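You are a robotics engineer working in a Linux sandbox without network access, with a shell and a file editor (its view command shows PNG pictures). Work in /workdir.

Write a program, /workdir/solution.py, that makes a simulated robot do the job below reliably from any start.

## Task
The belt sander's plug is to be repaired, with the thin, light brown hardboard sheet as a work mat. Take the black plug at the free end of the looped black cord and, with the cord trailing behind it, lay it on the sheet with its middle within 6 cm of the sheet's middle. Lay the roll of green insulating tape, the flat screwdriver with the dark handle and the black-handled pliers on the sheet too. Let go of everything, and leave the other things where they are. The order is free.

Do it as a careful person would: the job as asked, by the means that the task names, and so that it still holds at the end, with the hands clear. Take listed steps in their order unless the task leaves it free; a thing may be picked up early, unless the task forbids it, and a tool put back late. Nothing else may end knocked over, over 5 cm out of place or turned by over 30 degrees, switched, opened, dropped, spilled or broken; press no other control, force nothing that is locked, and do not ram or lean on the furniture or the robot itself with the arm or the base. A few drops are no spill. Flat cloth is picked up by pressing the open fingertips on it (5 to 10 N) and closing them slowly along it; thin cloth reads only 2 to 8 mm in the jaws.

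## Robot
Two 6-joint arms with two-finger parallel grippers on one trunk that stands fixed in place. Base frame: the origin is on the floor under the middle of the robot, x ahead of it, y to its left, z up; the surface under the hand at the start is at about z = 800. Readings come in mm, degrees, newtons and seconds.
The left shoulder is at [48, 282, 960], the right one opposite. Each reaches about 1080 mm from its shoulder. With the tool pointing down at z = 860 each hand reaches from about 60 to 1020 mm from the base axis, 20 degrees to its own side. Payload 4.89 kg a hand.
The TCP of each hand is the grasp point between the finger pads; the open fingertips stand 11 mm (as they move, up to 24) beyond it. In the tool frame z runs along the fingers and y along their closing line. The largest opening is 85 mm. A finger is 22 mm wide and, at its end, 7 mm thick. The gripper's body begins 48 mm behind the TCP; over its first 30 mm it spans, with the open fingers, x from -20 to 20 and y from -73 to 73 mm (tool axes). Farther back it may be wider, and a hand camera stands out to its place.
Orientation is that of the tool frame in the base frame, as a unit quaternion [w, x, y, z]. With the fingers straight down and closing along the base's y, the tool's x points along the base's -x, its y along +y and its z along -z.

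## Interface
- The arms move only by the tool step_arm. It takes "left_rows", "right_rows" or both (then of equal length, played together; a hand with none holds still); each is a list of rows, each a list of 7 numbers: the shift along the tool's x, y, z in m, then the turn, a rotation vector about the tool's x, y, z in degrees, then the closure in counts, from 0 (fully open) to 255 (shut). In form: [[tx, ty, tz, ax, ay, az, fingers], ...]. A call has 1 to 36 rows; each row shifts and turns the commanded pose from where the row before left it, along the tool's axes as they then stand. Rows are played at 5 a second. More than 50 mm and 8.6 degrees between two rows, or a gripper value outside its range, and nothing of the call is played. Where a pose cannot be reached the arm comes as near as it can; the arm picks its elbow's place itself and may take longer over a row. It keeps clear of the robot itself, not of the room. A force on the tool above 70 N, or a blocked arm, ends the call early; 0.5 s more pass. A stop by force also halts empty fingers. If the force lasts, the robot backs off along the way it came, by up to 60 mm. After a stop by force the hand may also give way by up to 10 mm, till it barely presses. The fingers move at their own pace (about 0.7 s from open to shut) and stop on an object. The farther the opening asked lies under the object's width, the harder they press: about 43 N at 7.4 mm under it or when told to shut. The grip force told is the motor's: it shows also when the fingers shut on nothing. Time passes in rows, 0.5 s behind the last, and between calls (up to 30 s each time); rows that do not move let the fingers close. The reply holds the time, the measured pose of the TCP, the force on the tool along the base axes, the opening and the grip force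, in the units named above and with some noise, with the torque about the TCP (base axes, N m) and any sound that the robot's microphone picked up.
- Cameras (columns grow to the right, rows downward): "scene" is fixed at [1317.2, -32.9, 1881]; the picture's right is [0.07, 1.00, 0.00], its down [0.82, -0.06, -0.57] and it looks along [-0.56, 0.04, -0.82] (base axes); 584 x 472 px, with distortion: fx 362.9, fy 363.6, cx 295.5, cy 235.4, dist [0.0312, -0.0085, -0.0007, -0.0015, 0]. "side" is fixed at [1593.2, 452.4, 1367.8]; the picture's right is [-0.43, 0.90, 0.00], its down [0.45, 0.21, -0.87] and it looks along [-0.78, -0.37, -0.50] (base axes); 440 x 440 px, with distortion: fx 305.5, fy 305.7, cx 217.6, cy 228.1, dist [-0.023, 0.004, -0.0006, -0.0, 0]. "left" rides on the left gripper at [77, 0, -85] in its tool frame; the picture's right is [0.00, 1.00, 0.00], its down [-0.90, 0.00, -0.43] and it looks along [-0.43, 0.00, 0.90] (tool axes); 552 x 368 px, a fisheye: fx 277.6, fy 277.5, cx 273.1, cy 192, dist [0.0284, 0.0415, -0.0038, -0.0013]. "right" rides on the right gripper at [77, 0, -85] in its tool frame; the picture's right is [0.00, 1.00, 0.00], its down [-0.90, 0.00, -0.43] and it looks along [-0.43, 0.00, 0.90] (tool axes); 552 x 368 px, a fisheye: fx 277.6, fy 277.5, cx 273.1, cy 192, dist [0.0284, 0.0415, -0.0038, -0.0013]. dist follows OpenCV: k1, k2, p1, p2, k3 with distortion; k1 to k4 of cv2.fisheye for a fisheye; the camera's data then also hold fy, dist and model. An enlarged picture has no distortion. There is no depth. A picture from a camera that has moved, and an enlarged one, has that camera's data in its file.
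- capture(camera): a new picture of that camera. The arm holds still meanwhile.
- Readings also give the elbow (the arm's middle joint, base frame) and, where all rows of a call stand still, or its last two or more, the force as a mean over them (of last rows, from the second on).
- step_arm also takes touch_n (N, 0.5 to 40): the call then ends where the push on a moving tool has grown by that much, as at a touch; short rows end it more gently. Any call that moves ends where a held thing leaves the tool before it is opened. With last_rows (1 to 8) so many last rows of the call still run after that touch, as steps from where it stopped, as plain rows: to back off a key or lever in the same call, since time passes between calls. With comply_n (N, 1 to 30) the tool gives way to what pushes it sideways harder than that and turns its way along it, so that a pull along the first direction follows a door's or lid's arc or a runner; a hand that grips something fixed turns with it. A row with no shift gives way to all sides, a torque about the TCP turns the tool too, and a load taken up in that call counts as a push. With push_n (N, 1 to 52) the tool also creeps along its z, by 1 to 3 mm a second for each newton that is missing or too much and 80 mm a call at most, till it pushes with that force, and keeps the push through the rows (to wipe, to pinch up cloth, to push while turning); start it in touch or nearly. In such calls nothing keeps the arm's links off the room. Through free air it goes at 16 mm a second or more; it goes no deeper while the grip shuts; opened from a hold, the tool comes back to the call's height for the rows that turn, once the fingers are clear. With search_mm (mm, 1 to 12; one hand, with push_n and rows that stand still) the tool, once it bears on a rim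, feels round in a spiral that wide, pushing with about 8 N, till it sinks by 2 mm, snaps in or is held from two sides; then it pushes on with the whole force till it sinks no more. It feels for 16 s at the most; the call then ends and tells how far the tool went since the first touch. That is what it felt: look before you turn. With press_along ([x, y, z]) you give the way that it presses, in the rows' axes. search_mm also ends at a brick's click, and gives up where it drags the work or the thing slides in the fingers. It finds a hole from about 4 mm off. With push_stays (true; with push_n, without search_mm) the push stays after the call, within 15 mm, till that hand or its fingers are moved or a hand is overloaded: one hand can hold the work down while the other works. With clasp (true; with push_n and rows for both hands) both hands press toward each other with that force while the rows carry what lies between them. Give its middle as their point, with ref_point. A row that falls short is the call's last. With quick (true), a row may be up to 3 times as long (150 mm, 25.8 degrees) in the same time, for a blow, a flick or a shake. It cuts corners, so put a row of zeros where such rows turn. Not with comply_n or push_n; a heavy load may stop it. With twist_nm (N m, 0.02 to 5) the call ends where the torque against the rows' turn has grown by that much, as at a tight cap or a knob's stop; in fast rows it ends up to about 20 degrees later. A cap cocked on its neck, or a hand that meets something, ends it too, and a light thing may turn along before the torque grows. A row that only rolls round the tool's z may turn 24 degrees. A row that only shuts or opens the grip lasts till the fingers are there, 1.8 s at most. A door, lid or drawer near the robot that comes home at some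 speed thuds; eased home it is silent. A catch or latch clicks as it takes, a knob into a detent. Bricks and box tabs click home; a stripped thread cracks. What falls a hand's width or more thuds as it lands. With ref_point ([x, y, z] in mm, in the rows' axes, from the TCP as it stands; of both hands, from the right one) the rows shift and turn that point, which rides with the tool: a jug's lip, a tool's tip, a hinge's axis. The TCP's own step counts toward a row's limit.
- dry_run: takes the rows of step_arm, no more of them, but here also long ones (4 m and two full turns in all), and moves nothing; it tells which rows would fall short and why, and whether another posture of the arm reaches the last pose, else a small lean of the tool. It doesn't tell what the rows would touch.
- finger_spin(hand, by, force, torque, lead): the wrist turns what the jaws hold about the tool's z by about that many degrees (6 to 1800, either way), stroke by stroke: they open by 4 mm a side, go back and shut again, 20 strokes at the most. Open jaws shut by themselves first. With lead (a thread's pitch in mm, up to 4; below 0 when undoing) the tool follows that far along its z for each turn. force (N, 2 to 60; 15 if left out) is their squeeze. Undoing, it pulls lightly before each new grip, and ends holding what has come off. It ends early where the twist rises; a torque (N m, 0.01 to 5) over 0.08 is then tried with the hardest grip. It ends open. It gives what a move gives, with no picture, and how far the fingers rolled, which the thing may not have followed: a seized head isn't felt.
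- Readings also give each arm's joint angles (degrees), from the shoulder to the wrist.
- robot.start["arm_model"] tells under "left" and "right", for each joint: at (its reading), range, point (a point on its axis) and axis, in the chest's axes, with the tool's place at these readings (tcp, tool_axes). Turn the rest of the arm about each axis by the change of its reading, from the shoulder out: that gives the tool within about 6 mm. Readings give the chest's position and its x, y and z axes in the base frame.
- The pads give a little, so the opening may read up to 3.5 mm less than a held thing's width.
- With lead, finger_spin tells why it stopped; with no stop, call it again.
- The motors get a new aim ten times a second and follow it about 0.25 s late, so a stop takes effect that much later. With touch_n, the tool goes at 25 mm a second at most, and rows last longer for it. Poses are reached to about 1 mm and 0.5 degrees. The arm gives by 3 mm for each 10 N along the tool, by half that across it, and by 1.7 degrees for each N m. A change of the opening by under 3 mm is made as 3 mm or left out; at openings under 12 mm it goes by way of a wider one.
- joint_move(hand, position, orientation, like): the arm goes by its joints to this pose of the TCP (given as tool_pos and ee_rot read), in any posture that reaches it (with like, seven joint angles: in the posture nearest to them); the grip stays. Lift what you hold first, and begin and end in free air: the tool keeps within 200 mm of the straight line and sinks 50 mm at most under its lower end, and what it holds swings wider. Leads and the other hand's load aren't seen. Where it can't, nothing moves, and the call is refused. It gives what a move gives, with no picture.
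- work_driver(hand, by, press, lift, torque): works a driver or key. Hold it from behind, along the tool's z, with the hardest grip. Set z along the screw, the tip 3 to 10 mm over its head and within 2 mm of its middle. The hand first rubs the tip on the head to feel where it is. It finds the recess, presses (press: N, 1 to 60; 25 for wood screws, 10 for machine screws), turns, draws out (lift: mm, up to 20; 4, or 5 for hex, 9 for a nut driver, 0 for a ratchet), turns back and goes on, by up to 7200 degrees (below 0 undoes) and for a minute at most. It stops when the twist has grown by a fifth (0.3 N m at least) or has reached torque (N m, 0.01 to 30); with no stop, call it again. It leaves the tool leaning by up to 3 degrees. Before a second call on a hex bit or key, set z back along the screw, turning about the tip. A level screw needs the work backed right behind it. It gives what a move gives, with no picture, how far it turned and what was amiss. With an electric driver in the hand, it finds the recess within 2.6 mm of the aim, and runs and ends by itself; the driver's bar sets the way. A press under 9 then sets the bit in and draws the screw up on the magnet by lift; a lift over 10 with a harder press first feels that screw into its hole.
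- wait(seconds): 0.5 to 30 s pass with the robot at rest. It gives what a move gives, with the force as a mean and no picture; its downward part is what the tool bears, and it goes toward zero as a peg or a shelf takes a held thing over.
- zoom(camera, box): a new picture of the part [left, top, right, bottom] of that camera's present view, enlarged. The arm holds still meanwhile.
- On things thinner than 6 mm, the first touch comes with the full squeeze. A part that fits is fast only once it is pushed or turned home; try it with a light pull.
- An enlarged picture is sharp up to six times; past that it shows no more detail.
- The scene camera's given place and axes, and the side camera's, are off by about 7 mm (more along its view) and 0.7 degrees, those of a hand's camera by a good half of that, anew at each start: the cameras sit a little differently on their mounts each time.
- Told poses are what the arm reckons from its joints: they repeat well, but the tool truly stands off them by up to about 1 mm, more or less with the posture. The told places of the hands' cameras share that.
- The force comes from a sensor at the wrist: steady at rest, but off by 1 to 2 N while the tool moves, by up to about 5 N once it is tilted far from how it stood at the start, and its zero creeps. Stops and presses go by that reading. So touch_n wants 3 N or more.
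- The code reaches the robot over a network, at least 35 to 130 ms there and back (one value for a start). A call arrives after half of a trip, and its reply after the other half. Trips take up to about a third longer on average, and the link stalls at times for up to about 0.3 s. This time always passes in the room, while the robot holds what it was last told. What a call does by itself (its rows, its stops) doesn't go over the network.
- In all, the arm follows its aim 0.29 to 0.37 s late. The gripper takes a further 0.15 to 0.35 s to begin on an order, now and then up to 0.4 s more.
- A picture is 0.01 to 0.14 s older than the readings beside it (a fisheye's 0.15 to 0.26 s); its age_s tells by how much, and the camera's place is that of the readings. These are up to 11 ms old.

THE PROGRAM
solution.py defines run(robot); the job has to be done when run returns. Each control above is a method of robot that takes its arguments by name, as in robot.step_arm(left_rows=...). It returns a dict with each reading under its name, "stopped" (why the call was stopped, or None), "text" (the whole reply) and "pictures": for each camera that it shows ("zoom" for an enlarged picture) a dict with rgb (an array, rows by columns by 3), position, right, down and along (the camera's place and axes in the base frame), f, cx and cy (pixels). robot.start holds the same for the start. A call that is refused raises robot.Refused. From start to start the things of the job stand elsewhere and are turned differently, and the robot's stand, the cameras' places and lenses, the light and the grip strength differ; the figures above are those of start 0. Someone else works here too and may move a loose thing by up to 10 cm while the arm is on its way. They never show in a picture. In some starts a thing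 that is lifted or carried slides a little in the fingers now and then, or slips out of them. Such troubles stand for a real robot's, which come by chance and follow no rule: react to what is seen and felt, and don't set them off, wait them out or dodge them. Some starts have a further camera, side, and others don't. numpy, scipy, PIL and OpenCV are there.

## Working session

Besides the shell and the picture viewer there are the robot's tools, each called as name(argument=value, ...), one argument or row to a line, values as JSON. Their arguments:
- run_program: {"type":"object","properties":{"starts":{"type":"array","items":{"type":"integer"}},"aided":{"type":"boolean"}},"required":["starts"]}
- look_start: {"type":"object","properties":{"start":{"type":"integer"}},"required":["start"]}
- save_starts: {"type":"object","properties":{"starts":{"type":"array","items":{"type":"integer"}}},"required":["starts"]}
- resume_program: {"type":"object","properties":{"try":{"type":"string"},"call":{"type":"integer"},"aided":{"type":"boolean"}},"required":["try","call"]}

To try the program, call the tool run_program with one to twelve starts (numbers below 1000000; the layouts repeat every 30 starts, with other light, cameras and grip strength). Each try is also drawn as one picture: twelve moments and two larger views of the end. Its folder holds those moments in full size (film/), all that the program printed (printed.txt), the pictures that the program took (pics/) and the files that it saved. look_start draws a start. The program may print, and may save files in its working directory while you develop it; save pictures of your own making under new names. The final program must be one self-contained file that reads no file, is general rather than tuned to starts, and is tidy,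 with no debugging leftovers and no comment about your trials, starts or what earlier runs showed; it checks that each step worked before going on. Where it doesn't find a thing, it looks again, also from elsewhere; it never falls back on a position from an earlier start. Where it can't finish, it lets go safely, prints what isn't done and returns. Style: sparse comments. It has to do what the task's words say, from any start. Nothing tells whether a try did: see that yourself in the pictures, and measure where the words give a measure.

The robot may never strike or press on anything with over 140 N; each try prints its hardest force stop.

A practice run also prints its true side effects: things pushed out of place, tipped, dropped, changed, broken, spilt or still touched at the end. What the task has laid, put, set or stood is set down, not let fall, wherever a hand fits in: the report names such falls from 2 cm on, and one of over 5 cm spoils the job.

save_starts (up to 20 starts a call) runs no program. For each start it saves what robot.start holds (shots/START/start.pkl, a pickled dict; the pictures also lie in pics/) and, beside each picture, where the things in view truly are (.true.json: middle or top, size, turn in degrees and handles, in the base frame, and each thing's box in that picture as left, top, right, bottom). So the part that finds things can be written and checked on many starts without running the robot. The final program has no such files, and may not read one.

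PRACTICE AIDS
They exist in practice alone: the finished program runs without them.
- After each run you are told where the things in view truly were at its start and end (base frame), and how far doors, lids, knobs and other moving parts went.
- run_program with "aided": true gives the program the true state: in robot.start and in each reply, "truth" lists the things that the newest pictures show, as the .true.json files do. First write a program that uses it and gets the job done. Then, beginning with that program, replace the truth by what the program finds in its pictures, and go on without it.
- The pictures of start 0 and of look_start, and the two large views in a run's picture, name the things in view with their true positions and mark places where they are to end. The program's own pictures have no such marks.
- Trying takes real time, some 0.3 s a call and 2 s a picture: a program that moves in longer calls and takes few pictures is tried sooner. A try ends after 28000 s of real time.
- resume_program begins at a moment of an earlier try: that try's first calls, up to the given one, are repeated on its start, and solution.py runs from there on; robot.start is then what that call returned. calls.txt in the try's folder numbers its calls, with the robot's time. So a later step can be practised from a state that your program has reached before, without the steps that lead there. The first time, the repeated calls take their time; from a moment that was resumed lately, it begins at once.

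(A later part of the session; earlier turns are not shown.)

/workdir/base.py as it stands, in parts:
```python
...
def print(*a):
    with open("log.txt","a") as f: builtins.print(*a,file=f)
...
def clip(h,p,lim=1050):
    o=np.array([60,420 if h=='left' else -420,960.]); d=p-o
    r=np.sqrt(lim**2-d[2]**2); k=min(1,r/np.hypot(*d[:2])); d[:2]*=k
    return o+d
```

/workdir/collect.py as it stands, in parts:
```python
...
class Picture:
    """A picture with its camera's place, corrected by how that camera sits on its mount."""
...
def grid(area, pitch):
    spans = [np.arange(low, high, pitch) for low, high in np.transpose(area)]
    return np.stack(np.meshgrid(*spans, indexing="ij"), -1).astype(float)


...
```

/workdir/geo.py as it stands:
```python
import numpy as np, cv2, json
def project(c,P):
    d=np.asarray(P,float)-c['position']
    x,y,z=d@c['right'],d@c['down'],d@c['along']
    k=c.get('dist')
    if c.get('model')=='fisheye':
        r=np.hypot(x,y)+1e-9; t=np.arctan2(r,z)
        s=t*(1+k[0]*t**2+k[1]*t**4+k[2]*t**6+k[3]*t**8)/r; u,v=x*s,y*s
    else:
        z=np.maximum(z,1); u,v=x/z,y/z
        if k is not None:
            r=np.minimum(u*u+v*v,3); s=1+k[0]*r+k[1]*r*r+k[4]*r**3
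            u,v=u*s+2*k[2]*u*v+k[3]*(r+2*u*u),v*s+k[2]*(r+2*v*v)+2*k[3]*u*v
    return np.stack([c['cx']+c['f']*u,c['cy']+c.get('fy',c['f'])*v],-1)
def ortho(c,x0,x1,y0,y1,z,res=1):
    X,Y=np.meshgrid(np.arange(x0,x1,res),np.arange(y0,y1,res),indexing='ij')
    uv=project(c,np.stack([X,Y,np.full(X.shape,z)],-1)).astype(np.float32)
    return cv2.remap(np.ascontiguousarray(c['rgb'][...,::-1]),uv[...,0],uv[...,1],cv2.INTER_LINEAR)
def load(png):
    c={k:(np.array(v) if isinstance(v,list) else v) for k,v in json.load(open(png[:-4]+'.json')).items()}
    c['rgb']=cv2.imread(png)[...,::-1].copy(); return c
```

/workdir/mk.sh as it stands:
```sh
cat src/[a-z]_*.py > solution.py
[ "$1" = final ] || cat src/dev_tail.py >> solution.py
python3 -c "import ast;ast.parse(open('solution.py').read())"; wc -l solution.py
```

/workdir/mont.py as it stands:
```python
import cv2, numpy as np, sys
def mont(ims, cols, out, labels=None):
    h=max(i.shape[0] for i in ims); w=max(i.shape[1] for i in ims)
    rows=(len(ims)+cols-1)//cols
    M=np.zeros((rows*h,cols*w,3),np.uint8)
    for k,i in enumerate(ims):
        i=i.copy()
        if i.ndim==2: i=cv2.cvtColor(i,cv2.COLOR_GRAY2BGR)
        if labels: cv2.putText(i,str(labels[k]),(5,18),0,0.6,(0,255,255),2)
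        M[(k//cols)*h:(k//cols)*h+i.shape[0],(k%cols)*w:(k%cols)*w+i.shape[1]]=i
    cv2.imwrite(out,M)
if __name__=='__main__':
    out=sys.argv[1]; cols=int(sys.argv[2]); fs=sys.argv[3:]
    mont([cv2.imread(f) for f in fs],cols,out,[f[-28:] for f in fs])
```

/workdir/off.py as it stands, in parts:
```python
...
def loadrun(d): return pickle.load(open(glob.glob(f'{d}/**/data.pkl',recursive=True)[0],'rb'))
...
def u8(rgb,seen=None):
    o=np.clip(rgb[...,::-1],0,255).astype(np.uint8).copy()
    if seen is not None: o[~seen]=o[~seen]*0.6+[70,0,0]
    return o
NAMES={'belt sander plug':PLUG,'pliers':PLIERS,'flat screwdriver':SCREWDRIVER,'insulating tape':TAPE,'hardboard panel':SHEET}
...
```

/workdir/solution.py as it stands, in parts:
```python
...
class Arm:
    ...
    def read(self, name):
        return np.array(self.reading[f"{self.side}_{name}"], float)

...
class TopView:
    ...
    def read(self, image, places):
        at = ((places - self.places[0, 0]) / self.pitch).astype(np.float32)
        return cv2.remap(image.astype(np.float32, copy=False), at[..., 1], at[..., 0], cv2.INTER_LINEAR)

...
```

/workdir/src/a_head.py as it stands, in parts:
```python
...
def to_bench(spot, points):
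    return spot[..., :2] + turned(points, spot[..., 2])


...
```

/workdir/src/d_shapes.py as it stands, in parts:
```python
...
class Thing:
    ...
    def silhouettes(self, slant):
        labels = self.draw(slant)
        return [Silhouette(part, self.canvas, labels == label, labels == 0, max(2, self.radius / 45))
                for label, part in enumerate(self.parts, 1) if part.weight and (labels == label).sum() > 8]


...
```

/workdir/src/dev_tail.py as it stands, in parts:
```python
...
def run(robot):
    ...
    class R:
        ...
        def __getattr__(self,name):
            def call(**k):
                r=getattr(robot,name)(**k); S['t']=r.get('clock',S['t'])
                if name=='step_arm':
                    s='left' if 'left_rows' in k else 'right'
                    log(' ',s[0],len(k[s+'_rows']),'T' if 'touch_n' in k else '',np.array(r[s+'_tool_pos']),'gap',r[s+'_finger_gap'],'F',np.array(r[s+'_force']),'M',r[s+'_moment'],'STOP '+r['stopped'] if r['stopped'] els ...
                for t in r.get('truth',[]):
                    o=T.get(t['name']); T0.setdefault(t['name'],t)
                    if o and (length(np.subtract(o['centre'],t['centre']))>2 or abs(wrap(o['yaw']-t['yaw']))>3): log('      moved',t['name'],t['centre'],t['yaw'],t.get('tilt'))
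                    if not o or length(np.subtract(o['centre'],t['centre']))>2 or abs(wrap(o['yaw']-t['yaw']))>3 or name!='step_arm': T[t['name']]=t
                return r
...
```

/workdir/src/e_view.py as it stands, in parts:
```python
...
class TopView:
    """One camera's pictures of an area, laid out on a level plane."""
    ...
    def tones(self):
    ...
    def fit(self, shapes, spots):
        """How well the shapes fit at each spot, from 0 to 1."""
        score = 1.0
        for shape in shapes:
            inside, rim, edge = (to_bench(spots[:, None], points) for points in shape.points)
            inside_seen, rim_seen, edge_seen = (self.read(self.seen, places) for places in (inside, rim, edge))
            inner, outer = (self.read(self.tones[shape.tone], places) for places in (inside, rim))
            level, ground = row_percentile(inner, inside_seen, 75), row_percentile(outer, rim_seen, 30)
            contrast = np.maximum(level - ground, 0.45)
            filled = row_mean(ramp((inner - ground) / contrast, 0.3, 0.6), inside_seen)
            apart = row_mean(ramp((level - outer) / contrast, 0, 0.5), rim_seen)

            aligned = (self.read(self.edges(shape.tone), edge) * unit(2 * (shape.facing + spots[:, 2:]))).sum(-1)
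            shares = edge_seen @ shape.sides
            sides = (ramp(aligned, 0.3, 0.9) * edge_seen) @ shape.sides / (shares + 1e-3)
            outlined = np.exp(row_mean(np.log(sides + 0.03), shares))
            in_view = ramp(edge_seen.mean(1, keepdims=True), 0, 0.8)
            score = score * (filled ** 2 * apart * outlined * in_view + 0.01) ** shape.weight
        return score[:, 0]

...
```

run_program(
  starts=[0,17],
  aided=true,
)

```text
start 0: the program crashed; ended at 4 s after 3 calls; force stops 0; side effects: none; picture: runs/011_start0/film.png
truly, at the start (base frame, mm): belt sander plug middle [907.0, -507.0, 812.0], turned -18.0 degrees; hardboard panel middle [803.0, -34.0, 802.0], turned 57.0 degrees; insulating tape middle [562.0, 301.0, 809.0], turned -2.0 degrees; flat screwdriver middle [310.0, 16.0, 813.0], turned 167.0 degrees; pliers middle [1011.0, 509.0, 808.0], turned 92.0 degrees; short mitred rail middle [584.0, 469.0, 819.0], turned -172.0 degrees; short mitred rail middle [580.0, 473.0, 806.0], turned -172.0 degrees; pencil middle [761.0, 441.0, 804.0], turned 103.0 degrees
truly, at the end (base frame, mm): belt sander plug middle [907.0, -507.0, 812.0], turned -18.0 degrees; hardboard panel middle [803.0, -34.0, 802.0], turned 57.0 degrees; insulating tape middle [562.0, 301.0, 809.0], turned -2.0 degrees; flat screwdriver middle [310.0, 16.0, 813.0], turned 167.0 degrees; pliers middle [1011.0, 509.0, 808.0], turned 92.0 degrees; short mitred rail middle [584.0, 469.0, 819.0], turned -172.0 degrees; knotty offcut middle [310.0, -550.0, 806.0], turned 90.0 degrees; short mitred rail middle [580.0, 473.0, 806.0], turned -172.0 degrees; pencil middle [761.0, 441.0, 804.0], turned 103.0 degrees; front paper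 clamp middle [669.0, 610.0, 819.0], turned to -0.0 degrees (shut 0.0, open 70.0); marker cap middle [691.0, -658.0, 809.0], turned -103.0 degrees; brad nailer middle [586.0, -871.0, 826.0], turned 0.0 degrees
truly, parts that move: front paper clamp turns from 0 (shut) to 70 (open) degrees: -0 at the start, -0 to -0 on the way, -0 at the end
Traceback (most recent call last):
  File "solution.py", line 918, in run
    try: _run(r)
         ~~~~^^^
  File "solution.py", line 869, in run
    job.work()
    ~~~~~~~~^^
  File "solution.py", line 850, in work
    pictures = self.calibrate()
  File "solution.py", line 707, in calibrate
    pictures.append(self.cameras.capture(arm.side))
                    ~~~~~~~~~~~~~~~~~~~~^^^^^^^^^^
  File "solution.py", line 565, in capture
    return self.picture(camera, self.robot.capture(camera=camera)["pictures"][camera])
                                ~~~~~~~~~~~~~~~~~~^^^^^^^^^^^^^^^
  File "solution.py", line 897, in call
    if o and (length(np.subtract(o['centre'],t['centre']))>2 or abs(wrap(o['yaw']-t['yaw']))>3): log('      moved',t['name'],t['centre'],t['yaw'],t.get('tilt'))
                                                                         ~^^^^^^^
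KeyError: 'yaw'

Traceback (most recent call last):
  File "solution.py", line 921, in run
    a=S['job'].arms[1]
      ~^^^^^^^
KeyError: 'job'

start 17: the program crashed; ended at 13 s after 7 calls; force stops 0; side effects: none; picture: runs/011_start17/film.png
truly, at the start (base frame, mm): belt sander plug middle [957.0, -457.0, 812.0], turned -18.0 degrees; hardboard panel middle [876.0, 44.0, 802.0], turned -153.0 degrees; insulating tape middle [650.0, 390.0, 809.0], turned 86.0 degrees; flat screwdriver middle [492.0, 104.0, 813.0], turned 26.0 degrees; pliers middle [1041.0, 533.0, 808.0], turned 108.0 degrees; short mitred rail middle [634.0, 519.0, 819.0], turned -172.0 degrees; short mitred rail middle [630.0, 523.0, 806.0], turned -172.0 degrees
truly, at the end (base frame, mm): belt sander plug middle [957.0, -457.0, 812.0], turned -18.0 degrees; hardboard panel middle [876.0, 44.0, 802.0], turned -153.0 degrees; insulating tape middle [650.0, 390.0, 809.0], turned 86.0 degrees; flat screwdriver middle [492.0, 104.0, 813.0], turned 26.0 degrees; pliers middle [1041.0, 533.0, 808.0], turned 108.0 degrees; short mitred rail middle [634.0, 519.0, 819.0], turned -172.0 degrees; short mitred rail middle [630.0, 523.0, 806.0], turned -172.0 degrees; knotty offcut middle [360.0, -500.0, 806.0], turned 90.0 degrees; pencil middle [811.0, 491.0, 804.0], turned 103.0 degrees; front paper clamp middle [719.0, 660.0, 819.0], turned to -0.0 degrees (shut 0.0, open 70.0); plain offcut middle [360.0, -850.0, 807.0], turned 90.0 degrees; brad nailer middle [636.0, -821.0, 826.0], turned 0.0 degrees; nailer trigger middle [623.0, -787.0, 829.0], slid to -0.0 (shut 0.0, open 7.0)
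truly, parts that move: front paper clamp turns from 0 (shut) to 70 (open) degrees: -0 at the start, -0 to -0 on the way, -0 at the end; nailer trigger slides from 0 (shut) to 7 (open) mm: -0 at the start, -0 to -0 on the way, -0 at the end
Traceback (most recent call last):
  File "solution.py", line 918, in run
    try: _run(r)
         ~~~~^^^
  File "solution.py", line 869, in run
    job.work()
    ~~~~~~~~^^
  File "solution.py", line 850, in work
    pictures = self.calibrate()
  File "solution.py", line 707, in calibrate
    pictures.append(self.cameras.capture(arm.side))
                    ~~~~~~~~~~~~~~~~~~~~^^^^^^^^^^
  File "solution.py", line 565, in capture
    return self.picture(camera, self.robot.capture(camera=camera)["pictures"][camera])
                                ~~~~~~~~~~~~~~~~~~^^^^^^^^^^^^^^^
  File "solution.py", line 897, in call
    if o and (length(np.subtract(o['centre'],t['centre']))>2 or abs(wrap(o['yaw']-t['yaw']))>3): log('      moved',t['name'],t['centre'],t['yaw'],t.get('tilt'))
                                                                         ~^^^^^^^
KeyError: 'yaw'

Traceback (most recent call last):
  File "solution.py", line 921, in run
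    a=S['job'].arms[1]
      ~^^^^^^^
KeyError: 'job'
```

```bash
cd /workdir && sed -i "s/^                for t in r.get('truth',\[\]):/&\n                    if 'yaw' not in t or 'rail' in t['name']: continue/" src/dev_tail.py && sh mk.sh
```

```text
929 solution.py
```

run_program(
  starts=[0,17],
  aided=true,
)

```text
start 0: the program ran to its end; ended at 261 s after 108 calls; force stops 0; side effects: none; picture: runs/012_start0/film.png
truly, at the start (base frame, mm): belt sander plug middle [907.0, -507.0, 812.0], turned -18.0 degrees; hardboard panel middle [803.0, -34.0, 802.0], turned 57.0 degrees; insulating tape middle [562.0, 301.0, 809.0], turned -2.0 degrees; flat screwdriver middle [310.0, 16.0, 813.0], turned 167.0 degrees; pliers middle [1011.0, 509.0, 808.0], turned 92.0 degrees; short mitred rail middle [584.0, 469.0, 819.0], turned -172.0 degrees; short mitred rail middle [580.0, 473.0, 806.0], turned -172.0 degrees; pencil middle [761.0, 441.0, 804.0], turned 103.0 degrees
truly, at the end (base frame, mm): belt sander plug middle [803.0, -36.0, 816.0], turned -20.0 degrees; hardboard panel middle [803.0, -34.0, 802.0], turned 57.0 degrees; insulating tape middle [771.0, 85.0, 813.0], turned -3.0 degrees; flat screwdriver middle [832.0, -159.0, 817.0], turned -135.0 degrees; pliers middle [896.0, 61.0, 812.0], turned 114.0 degrees; knotty offcut middle [310.0, -550.0, 806.0], turned 90.0 degrees; claw hammer middle [276.0, 563.0, 813.0], turned 90.0 degrees; short mitred rail middle [584.0, 469.0, 819.0], turned -172.0 degrees; short mitred rail middle [580.0, 473.0, 806.0], turned -172.0 degrees; sheet sander switch middle [719.0, 713.0, 969.0], slid to 0.0 (shut 0.0, open 10.0); front paper clamp middle [669.0, 610.0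, 819.0], turned to -0.0 degrees (shut 0.0, open 70.0); sheet sander middle [725.0, 720.0, 883.0], turned -128.0 degrees; marker cap middle [692.0, -658.0, 809.0], turned -2.0 degrees; brad nailer middle [586.0, -871.0, 826.0], turned 0.0 degrees
truly, parts that move: front paper clamp turns from 0 (shut) to 70 (open) degrees: -0 at the start, -0 to -0 on the way, -0 at the end; sheet sander switch slides from 0 (shut) to 10 (open) mm: 0 at the start, 0 to 0 on the way, 0 at the end; safety tip slides from 0 (shut) to 5 (open) mm: -0 at the start, -0 to -0 on the way, -0 at the end; rear paper clamp turns from 0 (shut) to 70 (open) degrees: -0 at the start, -0 to -0 on the way, -0 at the end; nailer magazine slides from 0 (shut) to 140 (open) mm: 0 at the start, 0 to 0 on the way, 0 at the end
Setback with the screwdriver: the right hand did not arrive: stopped in row 10 (right hand): the held thing left the tool; the commanded pose is now the measured one.
Everything lies on the sheet.

start 17: the program ran to its end; ended at 233 s after 99 calls; force stops 0; side effects: none; picture: runs/012_start17/film.png
truly, at the start (base frame, mm): belt sander plug middle [957.0, -457.0, 812.0], turned -18.0 degrees; hardboard panel middle [876.0, 44.0, 802.0], turned -153.0 degrees; insulating tape middle [650.0, 390.0, 809.0], turned 86.0 degrees; flat screwdriver middle [492.0, 104.0, 813.0], turned 26.0 degrees; pliers middle [1041.0, 533.0, 808.0], turned 108.0 degrees; short mitred rail middle [634.0, 519.0, 819.0], turned -172.0 degrees; short mitred rail middle [630.0, 523.0, 806.0], turned -172.0 degrees
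truly, at the end (base frame, mm): belt sander plug middle [873.0, 45.0, 816.0], turned -22.0 degrees; hardboard panel middle [876.0, 44.0, 802.0], turned -154.0 degrees; insulating tape middle [766.0, 88.0, 813.0], turned 85.0 degrees; flat screwdriver middle [991.0, -16.0, 817.0], turned 27.0 degrees; pliers middle [969.0, 137.0, 812.0], turned 115.0 degrees; knotty offcut middle [360.0, -500.0, 806.0], turned 90.0 degrees; claw hammer middle [326.0, 613.0, 813.0], turned 90.0 degrees; short mitred rail middle [634.0, 519.0, 819.0], turned -172.0 degrees; short mitred rail middle [630.0, 523.0, 806.0], turned -172.0 degrees; plain offcut middle [360.0, -850.0, 807.0], turned 90.0 degrees; brad nailer middle [636.0, -821.0, 826.0], turned 0.0 degrees; nailer trigger middle [623.0, -787.0, 829.0], slid to -0.0 (shut 0.0, open 7.0); front paper clamp middle [719.0, 660.0, 819.0], turned to -0.0 degrees (shut 0.0, open 70.0)
truly, parts that move: front paper clamp turns from 0 (shut) to 70 (open) degrees: -0 at the start, -0 to -0 on the way, -0 at the end; nailer trigger slides from 0 (shut) to 7 (open) mm: -0 at the start, -0 to -0 on the way, -0 at the end; safety tip slides from 0 (shut) to 5 (open) mm: -0 at the start, -0 to -0 on the way, -0 at the end; sheet sander switch slides from 0 (shut) to 10 (open) mm: 0 at the start, 0 to 0 on the way, 0 at the end; rear paper clamp turns from 0 (shut) to 70 (open) degrees: -0 at the start, -0 to -0 on the way, -0 at the end; nailer magazine slides from 0 (shut) to 140 (open) mm: 0 at the start, 0 to 0 on the way, 0 at the end
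Everything lies on the sheet.
```

```bash
cd /workdir; cat $(find runs/012_start0 -name log.txt) | cut -c1-170 | sed 's/ M \[[^]]*\]//'; grep -E "SEE|END|PLAN" $(find runs/012_start17 -name log.txt) | tail -3; du -sh runs/012_start0
```

```text
  2.8   r 10  [ 401. -520. 1100.] gap 85.1 F [ 0.  0. -0.] 
  4.2   l 3  [ 560.  260. 1050.] gap 85.1 F [ 0. -1.  0.] 
  7.7   l 13  [536. 212. 930.] gap 85.1 F [ 2. -1.  1.] 
 13.3   l 23  [536. 307. 929.] gap 85.1 F [-1. -1.  0.] 
 15.6   l 7  [ 536.  307. 1050.] gap 85.1 F [-1.  0. -1.] 
 19.1   l 13  [ 400.  520. 1100.] gap 85.1 F [ 0. -1. -0.] 
 21.7   r 9  [ 560. -259. 1050.] gap 85.1 F [-0. -0. -0.] 
 25.2   r 13  [ 536. -308.  930.] gap 85.1 F [-0.  1. -0.] 
 30.8   r 23  [ 537. -212.  929.] gap 85.1 F [-0. -1.  0.] 
 33.2   r 7  [ 536. -212. 1049.] gap 85.1 F [ 0. -0. -0.] 
 36.6   r 13  [ 401. -520. 1101.] gap 85.1 F [-0.  0. -0.] 
 36.6 SEE sheet scene 6 z1877 True 0.88/0.07 [803. -34.  57.] err [ 0.  0. -0.]
 36.6 SEE screwdriver scene 6 z1877 True 0.65/0.34 [309.  18. 166.] err [ 2. -2. -1.]
 36.6 SEE tape scene 6 z1877 True 0.83/0.03 [563. 302.   2.] err [ 1.  1. -0.]
 36.6 SEE pliers scene 6 z1877 True 0.91/0.16 [1004.  508.   93.] err [-0. -1.  1.]
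 36.6 SEE plug scene 6 z1877 True 0.58/0.43 [ 906. -508.   71.] err [-1.  0. -1.]
 71.2   r 14  [ 906. -508. 1052.] gap 85.1 F [-0. -0. -1.] 
 71.2 SEE plug right 1 z1143 True 0.50/0.17 [ 907. -508.   73.] err [-1. -0.  1.]
 71.2 PLAN plug right 30 [ 911. -493.  829.   73.    0.    0.] pitch/roll [0. 0.] goal [803. -34.  73.] bench 801.2
 76.1   r 15  [ 912. -494.  884.] gap 85.1 F [-0.  0.  0.] 
 76.1 SEE plug right 1 z975 True 0.52/0.20 [ 907. -507.   73.] err [0. 0. 1.]
 78.3   r 3  [ 911. -493.  875.] gap 46.4 F [-0. -0. -1.] 
 81.1   r 10 T [ 911. -492.  829.] gap 46.4 F [-1.  0. -0.] 
 82.9   r 2  [ 911. -492.  830.] gap 30.8 F [-0.  0. -0.] 
 82.9       moved marker cap [691.0, -658.0, 809.0] -95.0 89
 82.9       moved marker pen [699.0, -725.0, 808.0] -95.0 89
 90.9   r 36  [ 931. -374. 1408.] gap 30.8 F [-1.  2.  0.] 
 90.9       moved belt sander plug [943.0, -389.0, 1392.0] -29.0 108
 98.9   r 36  [806. -20. 868.] gap 30.8 F [-0.  1. -1.] 
 98.9       moved belt sander plug [801.0, -36.0, 849.0] -18.0 97
 99.9   r 1  [806. -20. 868.] gap 30.8 F [-0.  1. -1.] 
101.9   r 6 T [807. -20. 840.] gap 30.8 F [-0.  0. -0.] 
101.9       moved belt sander plug [803.0, -36.0, 820.0] -18.0 98
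104.1   r 9 T [808. -20. 833.] gap 30.8 F [-0. -0.  0.] STOP stopped in row 8 (right hand): the force on the tool changed by as much as was asked; 
104.1       moved belt sander plug [803.0, -36.0, 815.0] -18.0 94
105.8   r 2  [808. -20. 833.] gap 46.0 F [-0. -0. -0.] 
107.8   r 6  [807. -20. 887.] gap 46.0 F [-0. -0. -1.] 
110.4   r 9  [ 808.  -20. 1052.] gap 46.0 F [-1. -0. -1.] 
114.6   r 17  [ 400. -520. 1101.] gap 84.7 F [-0. -0. -1.] 
114.6       moved marker cap [692.0, -658.0, 809.0] -2.0 89
114.6 SEE sheet scene 1 z1877 True 0.77/0.00 [803. -35.  57.] err [-1. -0. -0.]
114.6 SEE plug scene 1 z1877 True 0.84/0.12 [803. -36.  70.] err [ 0. -0. -1.]
120.0   l 15  [ 957.  503. 1046.] gap 85.1 F [ 0. -1.  0.] 
120.0 SEE pliers left 1 z1109 True 0.90/0.00 [1004.  511.   92.] err [ 3. -1. -0.]
120.0 PLAN pliers left 12 [983. 491. 827. -88.   4.   0.] pitch/roll [-0.  4.] goal [893.  55. 107.] bench 801.2
126.1   l 17  [979. 492. 882.] gap 85.1 F [ 0. -1.  1.] 
126.1 SEE pliers left 1 z960 True 0.87/0.00 [1005.  509.   92.] err [-0. -2. -0.]
129.3   l 3  [980. 488. 872.] gap 24.0 F [-0. -0.  0.] 
132.1   l 10 T [984. 487. 827.] gap 24.0 F [ 0. -1.  0.] 
133.7   l 2  [984. 487. 827.] gap 14.1 F [ 1. -1.  1.] 
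133.7       moved pliers [1010.0, 513.0, 808.0] 101.0 1
139.3   l 24  [875.  31. 864.] gap 14.1 F [ 1. -0. -1.] 
139.3       moved pliers [893.0, 61.0, 845.0] 113.0 1
141.3   l 6 T [879.  30. 836.] gap 14.1 F [-0. -1. -1.] 
141.3       moved pliers [896.0, 61.0, 817.0] 114.0 1
143.3   l 8 T [879.  30. 831.] gap 14.1 F [-0. -1. -1.] STOP stopped in row 7 (left hand): the force on the tool changed by as much as was asked; the 
143.3       moved pliers [896.0, 61.0, 812.0] 114.0 1
144.9   l 2  [879.  30. 831.] gap 24.0 F [-0. -1.  0.] 
146.9   l 6  [874.  29. 886.] gap 24.0 F [ 0. -1.  0.] 
149.5   l 9  [ 874.   29. 1051.] gap 24.0 F [ 0. -1.  0.] 
153.9   l 18  [ 401.  520. 1099.] gap 85.1 F [ 1. -0.  0.] 
153.9 SEE sheet scene 1 z1877 True 0.62/0.00 [803. -35.  57.] err [-1. -1. -0.]
153.9 SEE plug scene 1 z1877 True 0.81/0.34 [803. -37.  70.] err [-0. -1. -1.]
153.9 SEE pliers scene 1 z1877 True 0.92/0.00 [890.  57. 114.] err [-1. -1.  0.]
159.3   l 9  [ 562.  302. 1050.] gap 85.1 F [ 0. -0.  0.] 
159.3 SEE tape left 1 z1128 True 0.81/0.00 [564. 303.  14.] err [2. 2. 0.]
159.3 PLAN tape left 61 [564. 303. 822.  -1.   0.   0.] pitch/roll [0. 0.] goal [773.  85.  14.] bench 801.2
162.3   l 7  [564. 303. 877.] gap 85.1 F [ 0. -0.  1.] 
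162.3 SEE tape left 1 z956 True 0.48/0.00 [564. 304.  22.] err [ 2.  3. -0.]
164.0   l 3  [565. 303. 867.] gap 82.5 F [-1. -1.  1.] 
166.8   l 10 T [564. 303. 822.] gap 82.5 F [0. 0. 2.] 
169.3   l 2  [564. 303. 822.] gap 62.0 F [ 0. -0.  1.] 
169.3       moved insulating tape [562.0, 303.0, 810.0] -3.0 0
173.9   l 19  [772.  85. 861.] gap 62.0 F [-0. -0.  0.] 
173.9       moved insulating tape [770.0, 85.0, 848.0] -3.0 0
175.8   l 6 T [773.  85. 832.] gap 62.0 F [ 0. -1.  0.] 
175.8       moved insulating tape [771.0, 85.0, 819.0] -3.0 0
177.9   l 8 T [773.  85. 826.] gap 62.0 F [ 1. -1.  1.] STOP stopped in row 7 (left hand): the force on the tool changed by as much as was asked; the
177.9       moved insulating tape [771.0, 85.0, 814.0] -3.0 0
179.5   l 2  [773.  85. 826.] gap 82.7 F [ 0. -1.  1.] 
181.6   l 6  [773.  85. 881.] gap 82.7 F [-1. -0.  1.] 
184.2   l 9  [ 772.   84. 1051.] gap 82.7 F [-0. -0.  0.] 
188.0   l 15  [ 398.  518. 1101.] gap 85.1 F [ 0. -2.  1.] 
188.0 SEE sheet scene 1 z1877 True 0.54/0.00 [803. -35.  57.] err [-1. -0. -0.]
188.0 SEE plug scene 1 z1877 True 0.82/0.34 [804. -37.  70.] err [-0. -1. -1.]
188.0 SEE pliers scene 1 z1877 True 0.92/0.00 [890.  57. 114.] err [-1. -1.  0.]
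188.0 SEE tape scene 1 z1877 True 0.84/0.00 [772.  85.  -8.] err [ 1.  0. -0.]
194.7   l 14  [ 307.   19. 1051.] gap 85.1 F [-0. -0.  1.] 
194.7 SEE screwdriver left 1 z1130 True 0.75/0.20 [310.  17. 166.] err [ 0. -1. -1.]
194.7 PLAN screwdriver right 31 [357.   5. 828. -14.   0.   0.] pitch/roll [0. 0.] goal [ 848. -155.   46.] bench 801.2
199.7   l 14  [ 401.  519. 1102.] gap 85.1 F [ 0. -1.  1.] 
204.1   r 18  [356.   6. 882.] gap 84.7 F [-0. -0. -0.] 
204.1 SEE screwdriver right 1 z973 True 0.56/0.00 [314.  15. 166.] err [-4. -0. -1.]
206.3   r 3  [361.   4. 873.] gap 51.9 F [-1.  0. -0.] 
208.9   r 9 T [361.   4. 828.] gap 51.9 F [-1.  0. -0.] 
211.0   r 2  [361.   4. 828.] gap 30.8 F [-1. -0.  2.] 
213.6   r 26  [510. -74. 867.] gap 0.0 F [-0.  0. -1.] STOP stopped in row 10 (right hand): the held thing left the tool; the commanded pose is no
213.6       moved flat screwdriver [410.0, -21.0, 813.0] 149.0 5
213.6 PRINT Setback with the screwdriver: the right hand did not arrive: stopped in row 10 (right hand): the held thing left the tool; the commanded pose is now the measu
216.4   r 10  [ 511.  -74. 1051.] gap 0.0 F [-0.  0. -1.] 
219.0   r 9  [ 511.  -74. 1051.] gap 0.0 F [-1. -0. -1.] 
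219.0 SEE screwdriver right 1 z1142 True 0.58/0.00 [410. -21. 149.] err [ 0.  0. -0.]
219.0 PLAN screwdriver right 31 [451. -46. 828. -31.   0.   0.] pitch/roll [0. 0.] goal [ 833. -155.  224.] bench 801.2
223.0   r 9  [450. -46. 883.] gap 85.1 F [-1. -0. -0.] 
223.0 SEE screwdriver right 1 z974 True 0.56/0.07 [413. -23. 148.] err [-3.  0. -1.]
225.4   r 3  [453. -48. 873.] gap 52.4 F [-0.  0. -1.] 
228.2   r 10 T [454. -48. 828.] gap 52.4 F [-0.  0. -1.] 
230.0   r 2  [454. -48. 828.] gap 30.8 F [-0.  0. -0.] 
235.6   r 24  [ 867. -121.  868.] gap 30.4 F [-1.  0. -2.] 
235.6       moved flat screwdriver [831.0, -158.0, 854.0] -135.0 3
237.9   r 7 T [ 867. -122.  837.] gap 30.4 F [-1.  0. -2.] 
237.9       moved flat screwdriver [831.0, -159.0, 824.0] -135.0 3
240.4   r 8 T [ 868. -122.  831.] gap 30.4 F [-1.  0.  0.] STOP stopped in row 8 (right hand): the force on the tool changed by as much as was asked
240.4       moved flat screwdriver [831.0, -159.0, 817.0] -135.0 3
241.9   r 2  [ 868. -122.  831.] gap 51.9 F [-0.  1. -1.] 
244.0   r 6  [ 868. -122.  886.] gap 51.9 F [-1.  0. -1.] 
246.6   r 9  [ 868. -122. 1051.] gap 51.9 F [-1.  1. -1.] 
250.6   r 16  [ 401. -521. 1100.] gap 85.1 F [-1.  1. -1.] 
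250.6 SEE sheet scene 1 z1877 True 0.43/0.00 [803. -34.  57.] err [-0.  0. -0.]
250.6 SEE plug scene 1 z1877 True 0.82/0.34 [804. -37.  69.] err [-0. -1. -1.]
250.6 SEE screwdriver scene 1 z1877 True 0.85/0.17 [ 833. -159.  225.] err [-1.  0.  0.]
250.6 SEE pliers scene 1 z1877 True 0.93/0.00 [890.  57. 114.] err [-1. -1.  0.]
250.6 SEE tape scene 1 z1877 True 0.77/0.00 [771.  86.  -2.] err [0. 1. 0.]
250.6 PRINT Everything lies on the sheet.
257.4   r 12  [ 820. -609. 1080.] gap 85.1 F [-1.  0. -1.] 
257.4       moved marker pen [700.0, -725.0, 808.0] -2.0 89
260.8   r 12  [ 400. -520. 1101.] gap 85.1 F [-0.  0. -1.] 
260.8 END plug off 2 plie 44 scre 27 tape 37 sheet moved [0. 0. 0.]
223.5 SEE pliers scene 1 z1626 True 0.77/0.00 [960. 134. 117.] err [1. 1. 2.]
223.5 SEE tape scene 1 z1626 True 0.87/0.00 [764.  89.  -1.] err [1. 2. 0.]
232.9 END plug off 3 plie 32 scre 38 tape 41 sheet moved [ 0.  0. -1.]
48M	runs/012_start0
```

View /workdir/runs/012_start0/film.png

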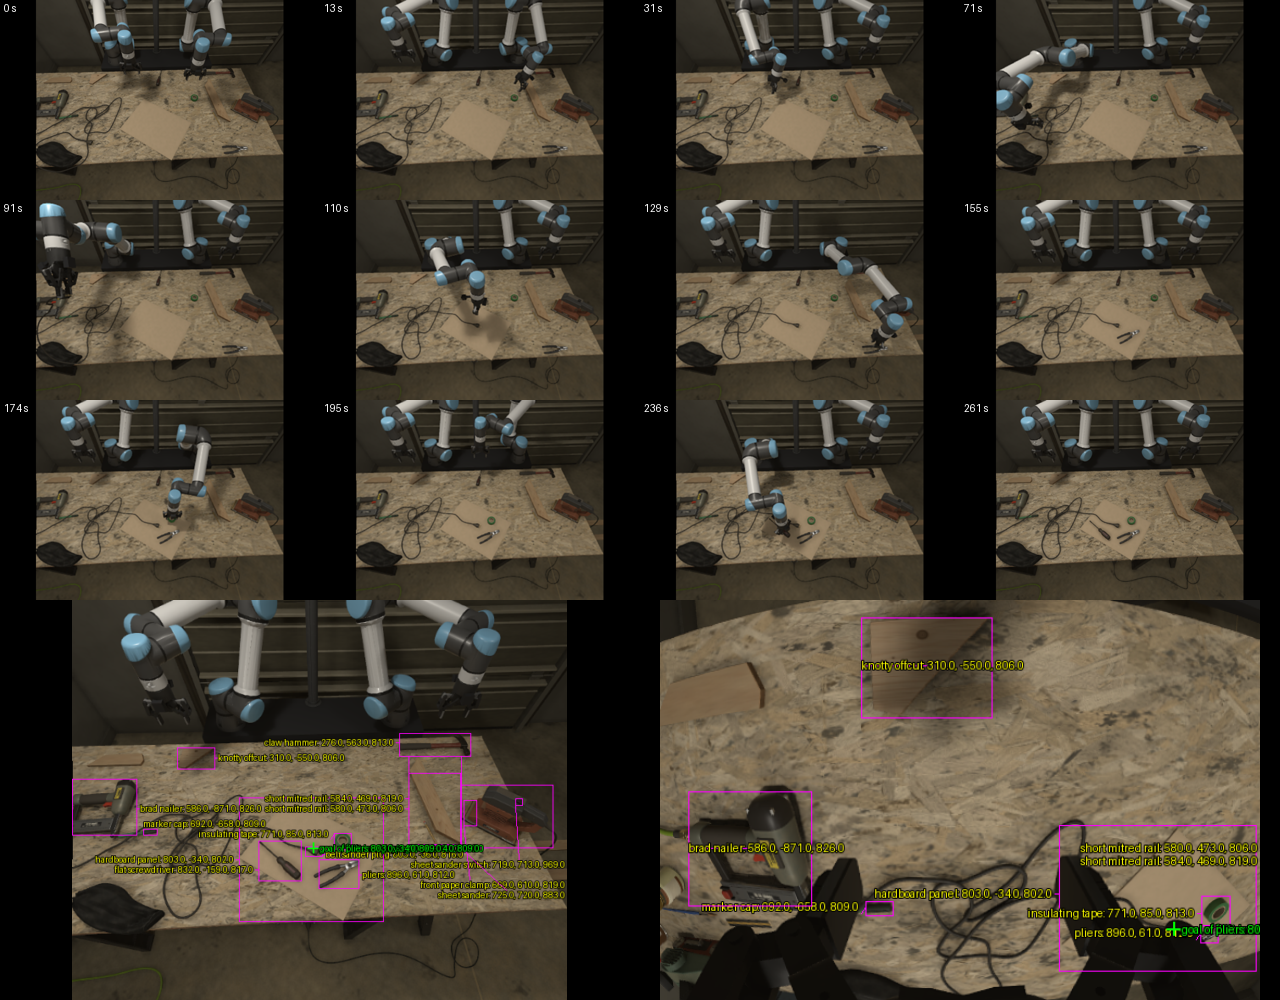

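```bash
cd /workdir && cat bagm.py | head -40; grep -h -n "820" runs/009_start1/solution.py runs/008_start1/solution.py; python3 - <<'E'
exec(open('off.py').read())
for d in('runs/012_start0','runs/012_start17'):
    D=loadrun(d); print(list(D[-1]['T']))
print({k:v for k,v in D[-1]['T'].items() if 'bag' in k or 'sander' in k})
E
grep -E "SEE|PLAN|pliers" $(find runs/012_start17 -name log.txt) | head -32; ls runs/012_start0/pics | wc -l
```

```text
import sys,pickle,glob
from geo import *; from mont import mont
ims=[];L=[]
for d in sys.argv[1:]:
    o=[];res=[]
    for n in ('b0','b1'):
        P,c=pickle.load(open(glob.glob(f'{d}/**/{n}.pkl',recursive=True)[0],'rb'))
        o.append(ortho(c,P[0]-300,P[0]+220,P[1]-400,P[1]+400,815,1.3))
    g=[cv2.cvtColor(i,cv2.COLOR_BGR2GRAY) for i in o]
    ims.append(np.dstack([g[0],g[0],g[1]])); L.append(d)
    print(d); print(''.join(l for l in open(d+'/printed.txt') if 'dust bag' in l or 'marker pen' in l))
mont(ims,2,'my/b.png',L)
['belt sander plug', 'hardboard panel', 'insulating tape', 'flat screwdriver', 'pliers', 'short mitred rail', 'pencil', 'knotty offcut', 'marker cap', 'brad nailer', 'sheet sander', 'claw hammer', 'marker pen']
['belt sander plug', 'hardboard panel', 'insulating tape', 'flat screwdriver', 'pliers', 'short mitred rail', 'knotty offcut', 'plain offcut', 'brad nailer', 'pencil', 'claw hammer', 'marker cap', 'marker pen', 'sheet sander']
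{'belt sander plug': {'name': 'belt sander plug', 'centre': [873.0, 45.0, 816.0], 'size': [31.0, 23.0, 50.0], 'yaw': -22.0, 'tilt': 89, 'foot_top_z': [803.0, 828.0]}, 'sheet sander': {'name': 'sheet sander', 'centre': [775.0, 770.0, 883.0], 'size': [275.0, 112.0, 166.0], 'yaw': -128.0, 'tilt': 0, 'foot_top_z': [800.0, 966.0]}}
 35.4 SEE sheet scene 6 z1626 True 0.91/0.08 [873.  44.  27.] err [ 3. -1. -0.]
 35.4 SEE screwdriver scene 6 z1626 True 0.65/0.28 [488. 104.  28.] err [-3.  1.  2.]
 35.4 SEE tape scene 6 z1626 True 0.89/0.02 [648. 390.  -5.] err [0. 3. 0.]
 35.4 SEE pliers scene 6 z1626 True 0.86/0.19 [1032.  532.  109.] err [2. 1. 1.]
 35.4 SEE plug scene 6 z1626 True 0.47/0.33 [ 958. -454.   73.] err [ 3. -0.  1.]
 69.6 SEE plug right 1 z1123 True 0.52/0.18 [ 956. -458.   73.] err [-1.  0.  1.]
 69.6 PLAN plug right 30 [ 960. -447.  831.   73.    4.   11.] pitch/roll [12.  0.] goal [873.  44.  73.] bench 801.0
 74.1 SEE plug right 1 z945 True 0.51/0.18 [ 957. -458.   73.] err [-1. -0.  1.]
111.3 SEE sheet scene 1 z1626 True 0.73/0.00 [875.  43.  27.] err [1. 0. 1.]
111.3 SEE plug scene 1 z1626 True 0.68/0.10 [871.  48.  71.] err [1. 3. 2.]
116.4 SEE pliers left 1 z1100 True 0.89/0.00 [1032.  532.  107.] err [ 2.  1. -1.]
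116.4 PLAN pliers left 12 [1015.  506.  828.  -73.   11.    4.] pitch/roll [-0. 12.] goal [965. 133. 107.] bench 801.0
122.0 SEE pliers left 1 z960 True 0.86/0.00 [1033.  532.  107.] err [ 2.  0. -1.]
129.3       moved pliers [1037.0, 535.0, 808.0] 115.0 1
134.8       moved pliers [969.0, 136.0, 847.0] 115.0 1
136.7       moved pliers [969.0, 137.0, 816.0] 115.0 1
138.7       moved pliers [969.0, 137.0, 812.0] 115.0 1
148.8 SEE sheet scene 1 z1626 True 0.57/0.00 [873.  44.  26.] err [ 2. -1.  0.]
148.8 SEE plug scene 1 z1626 True 0.71/0.27 [873.  47.  68.] err [ 2.  1. -1.]
148.8 SEE pliers scene 1 z1626 True 0.78/0.00 [961. 134. 116.] err [1. 1. 1.]
153.8 SEE tape left 1 z1130 True 0.84/0.00 [648. 390. -22.] err [-0.  1.  0.]
153.8 PLAN tape left 61 [648. 390. 821.  -7.   0.   0.] pitch/roll [0. 0.] goal [768.  89. -22.] bench 801.0
156.8 SEE tape left 1 z955 True 0.40/0.00 [652. 391.   2.] err [ 1. -2. -0.]
181.1 SEE sheet scene 1 z1626 True 0.48/0.00 [873.  45.  26.] err [ 2. -2.  0.]
181.1 SEE plug scene 1 z1626 True 0.67/0.27 [873.  47.  67.] err [ 2.  1. -2.]
181.1 SEE pliers scene 1 z1626 True 0.78/0.00 [961. 134. 116.] err [0. 1. 1.]
181.1 SEE tape scene 1 z1626 True 0.88/0.00 [765.  89.   2.] err [ 1.  1. -0.]
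186.9 SEE screwdriver left 1 z1130 True 0.72/0.00 [491. 105.  27.] err [-1.  2.  1.]
186.9 PLAN screwdriver right 31 [444.  82. 830.  27.  14.   7.] pitch/roll [16.  0.] goal [993. -15.  27.] bench 801.0
195.9 SEE screwdriver right 1 z937 True 0.58/0.00 [493. 105.  26.] err [2. 1. 0.]
223.5 SEE sheet scene 1 z1626 True 0.36/0.00 [873.  44.  26.] err [ 2. -1.  0.]
223.5 SEE plug scene 1 z1626 True 0.66/0.29 [872.  47.  70.] err [2. 2. 2.]
82
```

```bash
cd /workdir && cat >> off.py <<'E'
TH={t.name:t for t in NAMES.values()}; TN={t.name:n for n,t in NAMES.items()}
def pics(e):
    o=[]
    for v in e['pics']:
        p=Picture.__new__(Picture); p.__dict__.update(v); o.append(p)
    return o
def terms(v,th,s):
    out=[]
    def tr(fr,ev,arg):
        if fr.f_code.co_name!='fit': return None
        if ev=='return': out.append([int(100*fr.f_locals[k][0,0]) for k in('filled','apart','outlined','in_view')])
        return tr
    for sh in v.silhouettes(th,s):
        sys.settrace(tr); v.fit([sh],s[None]); sys.settrace(None)
    return out
def crop(v,th,s,img=None):
    R=th.radius*1.25+15; sc=v.fit(v.silhouettes(th,s),s[None])[0]
    G=grid([[-R,-R*0.8],[R,R*0.8]],R/130); im=u8(v.read(v.rgb*1.5 if img is None else np.dstack([img]*3),to_bench(s,G)),v.read(v.seen,to_bench(s,G))>0.5)
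    for pr in v.silhouettes(th,s):
        for q in pr.points[2]: im[tuple(np.clip(((q-G[0,0])/(R/130)).astype(int),0,np.array(im.shape[:2])-1))]=(0,255,255)
    cv2.putText(im,'%.2f'%sc,(2,14),0,0.5,(255,255,0),2)
    for k,t in enumerate(terms(v,th,s)): cv2.putText(im,' '.join(map(str,t)),(2,222+k*15),0,0.45,(255,255,255),1)
    return im
E
cat > t.py <<'E'
exec(open('off.py').read())
ims=[]
for d in('runs/012_start0','runs/012_start17'):
    D=loadrun(d)
    for e in [e for e in D if e['thing']=='tape'][1:3]+[e for e in D if e['thing']=='sheet'][-1:]+[e for e in D if e['thing']=='screwdriver'][2:3]:
        th=TH[e['thing']]; v=TopView(pics(e),e['areas'][0],e['bench']+th.level); s=e['spots'][th.name]
        ims+=[crop(v,th,s),crop(v,th,s,60+120*v.tones[th.parts[0].tone])]
mont(ims,8,'my/a.png')
E
python3 t.py
```

```text
(no output)
```

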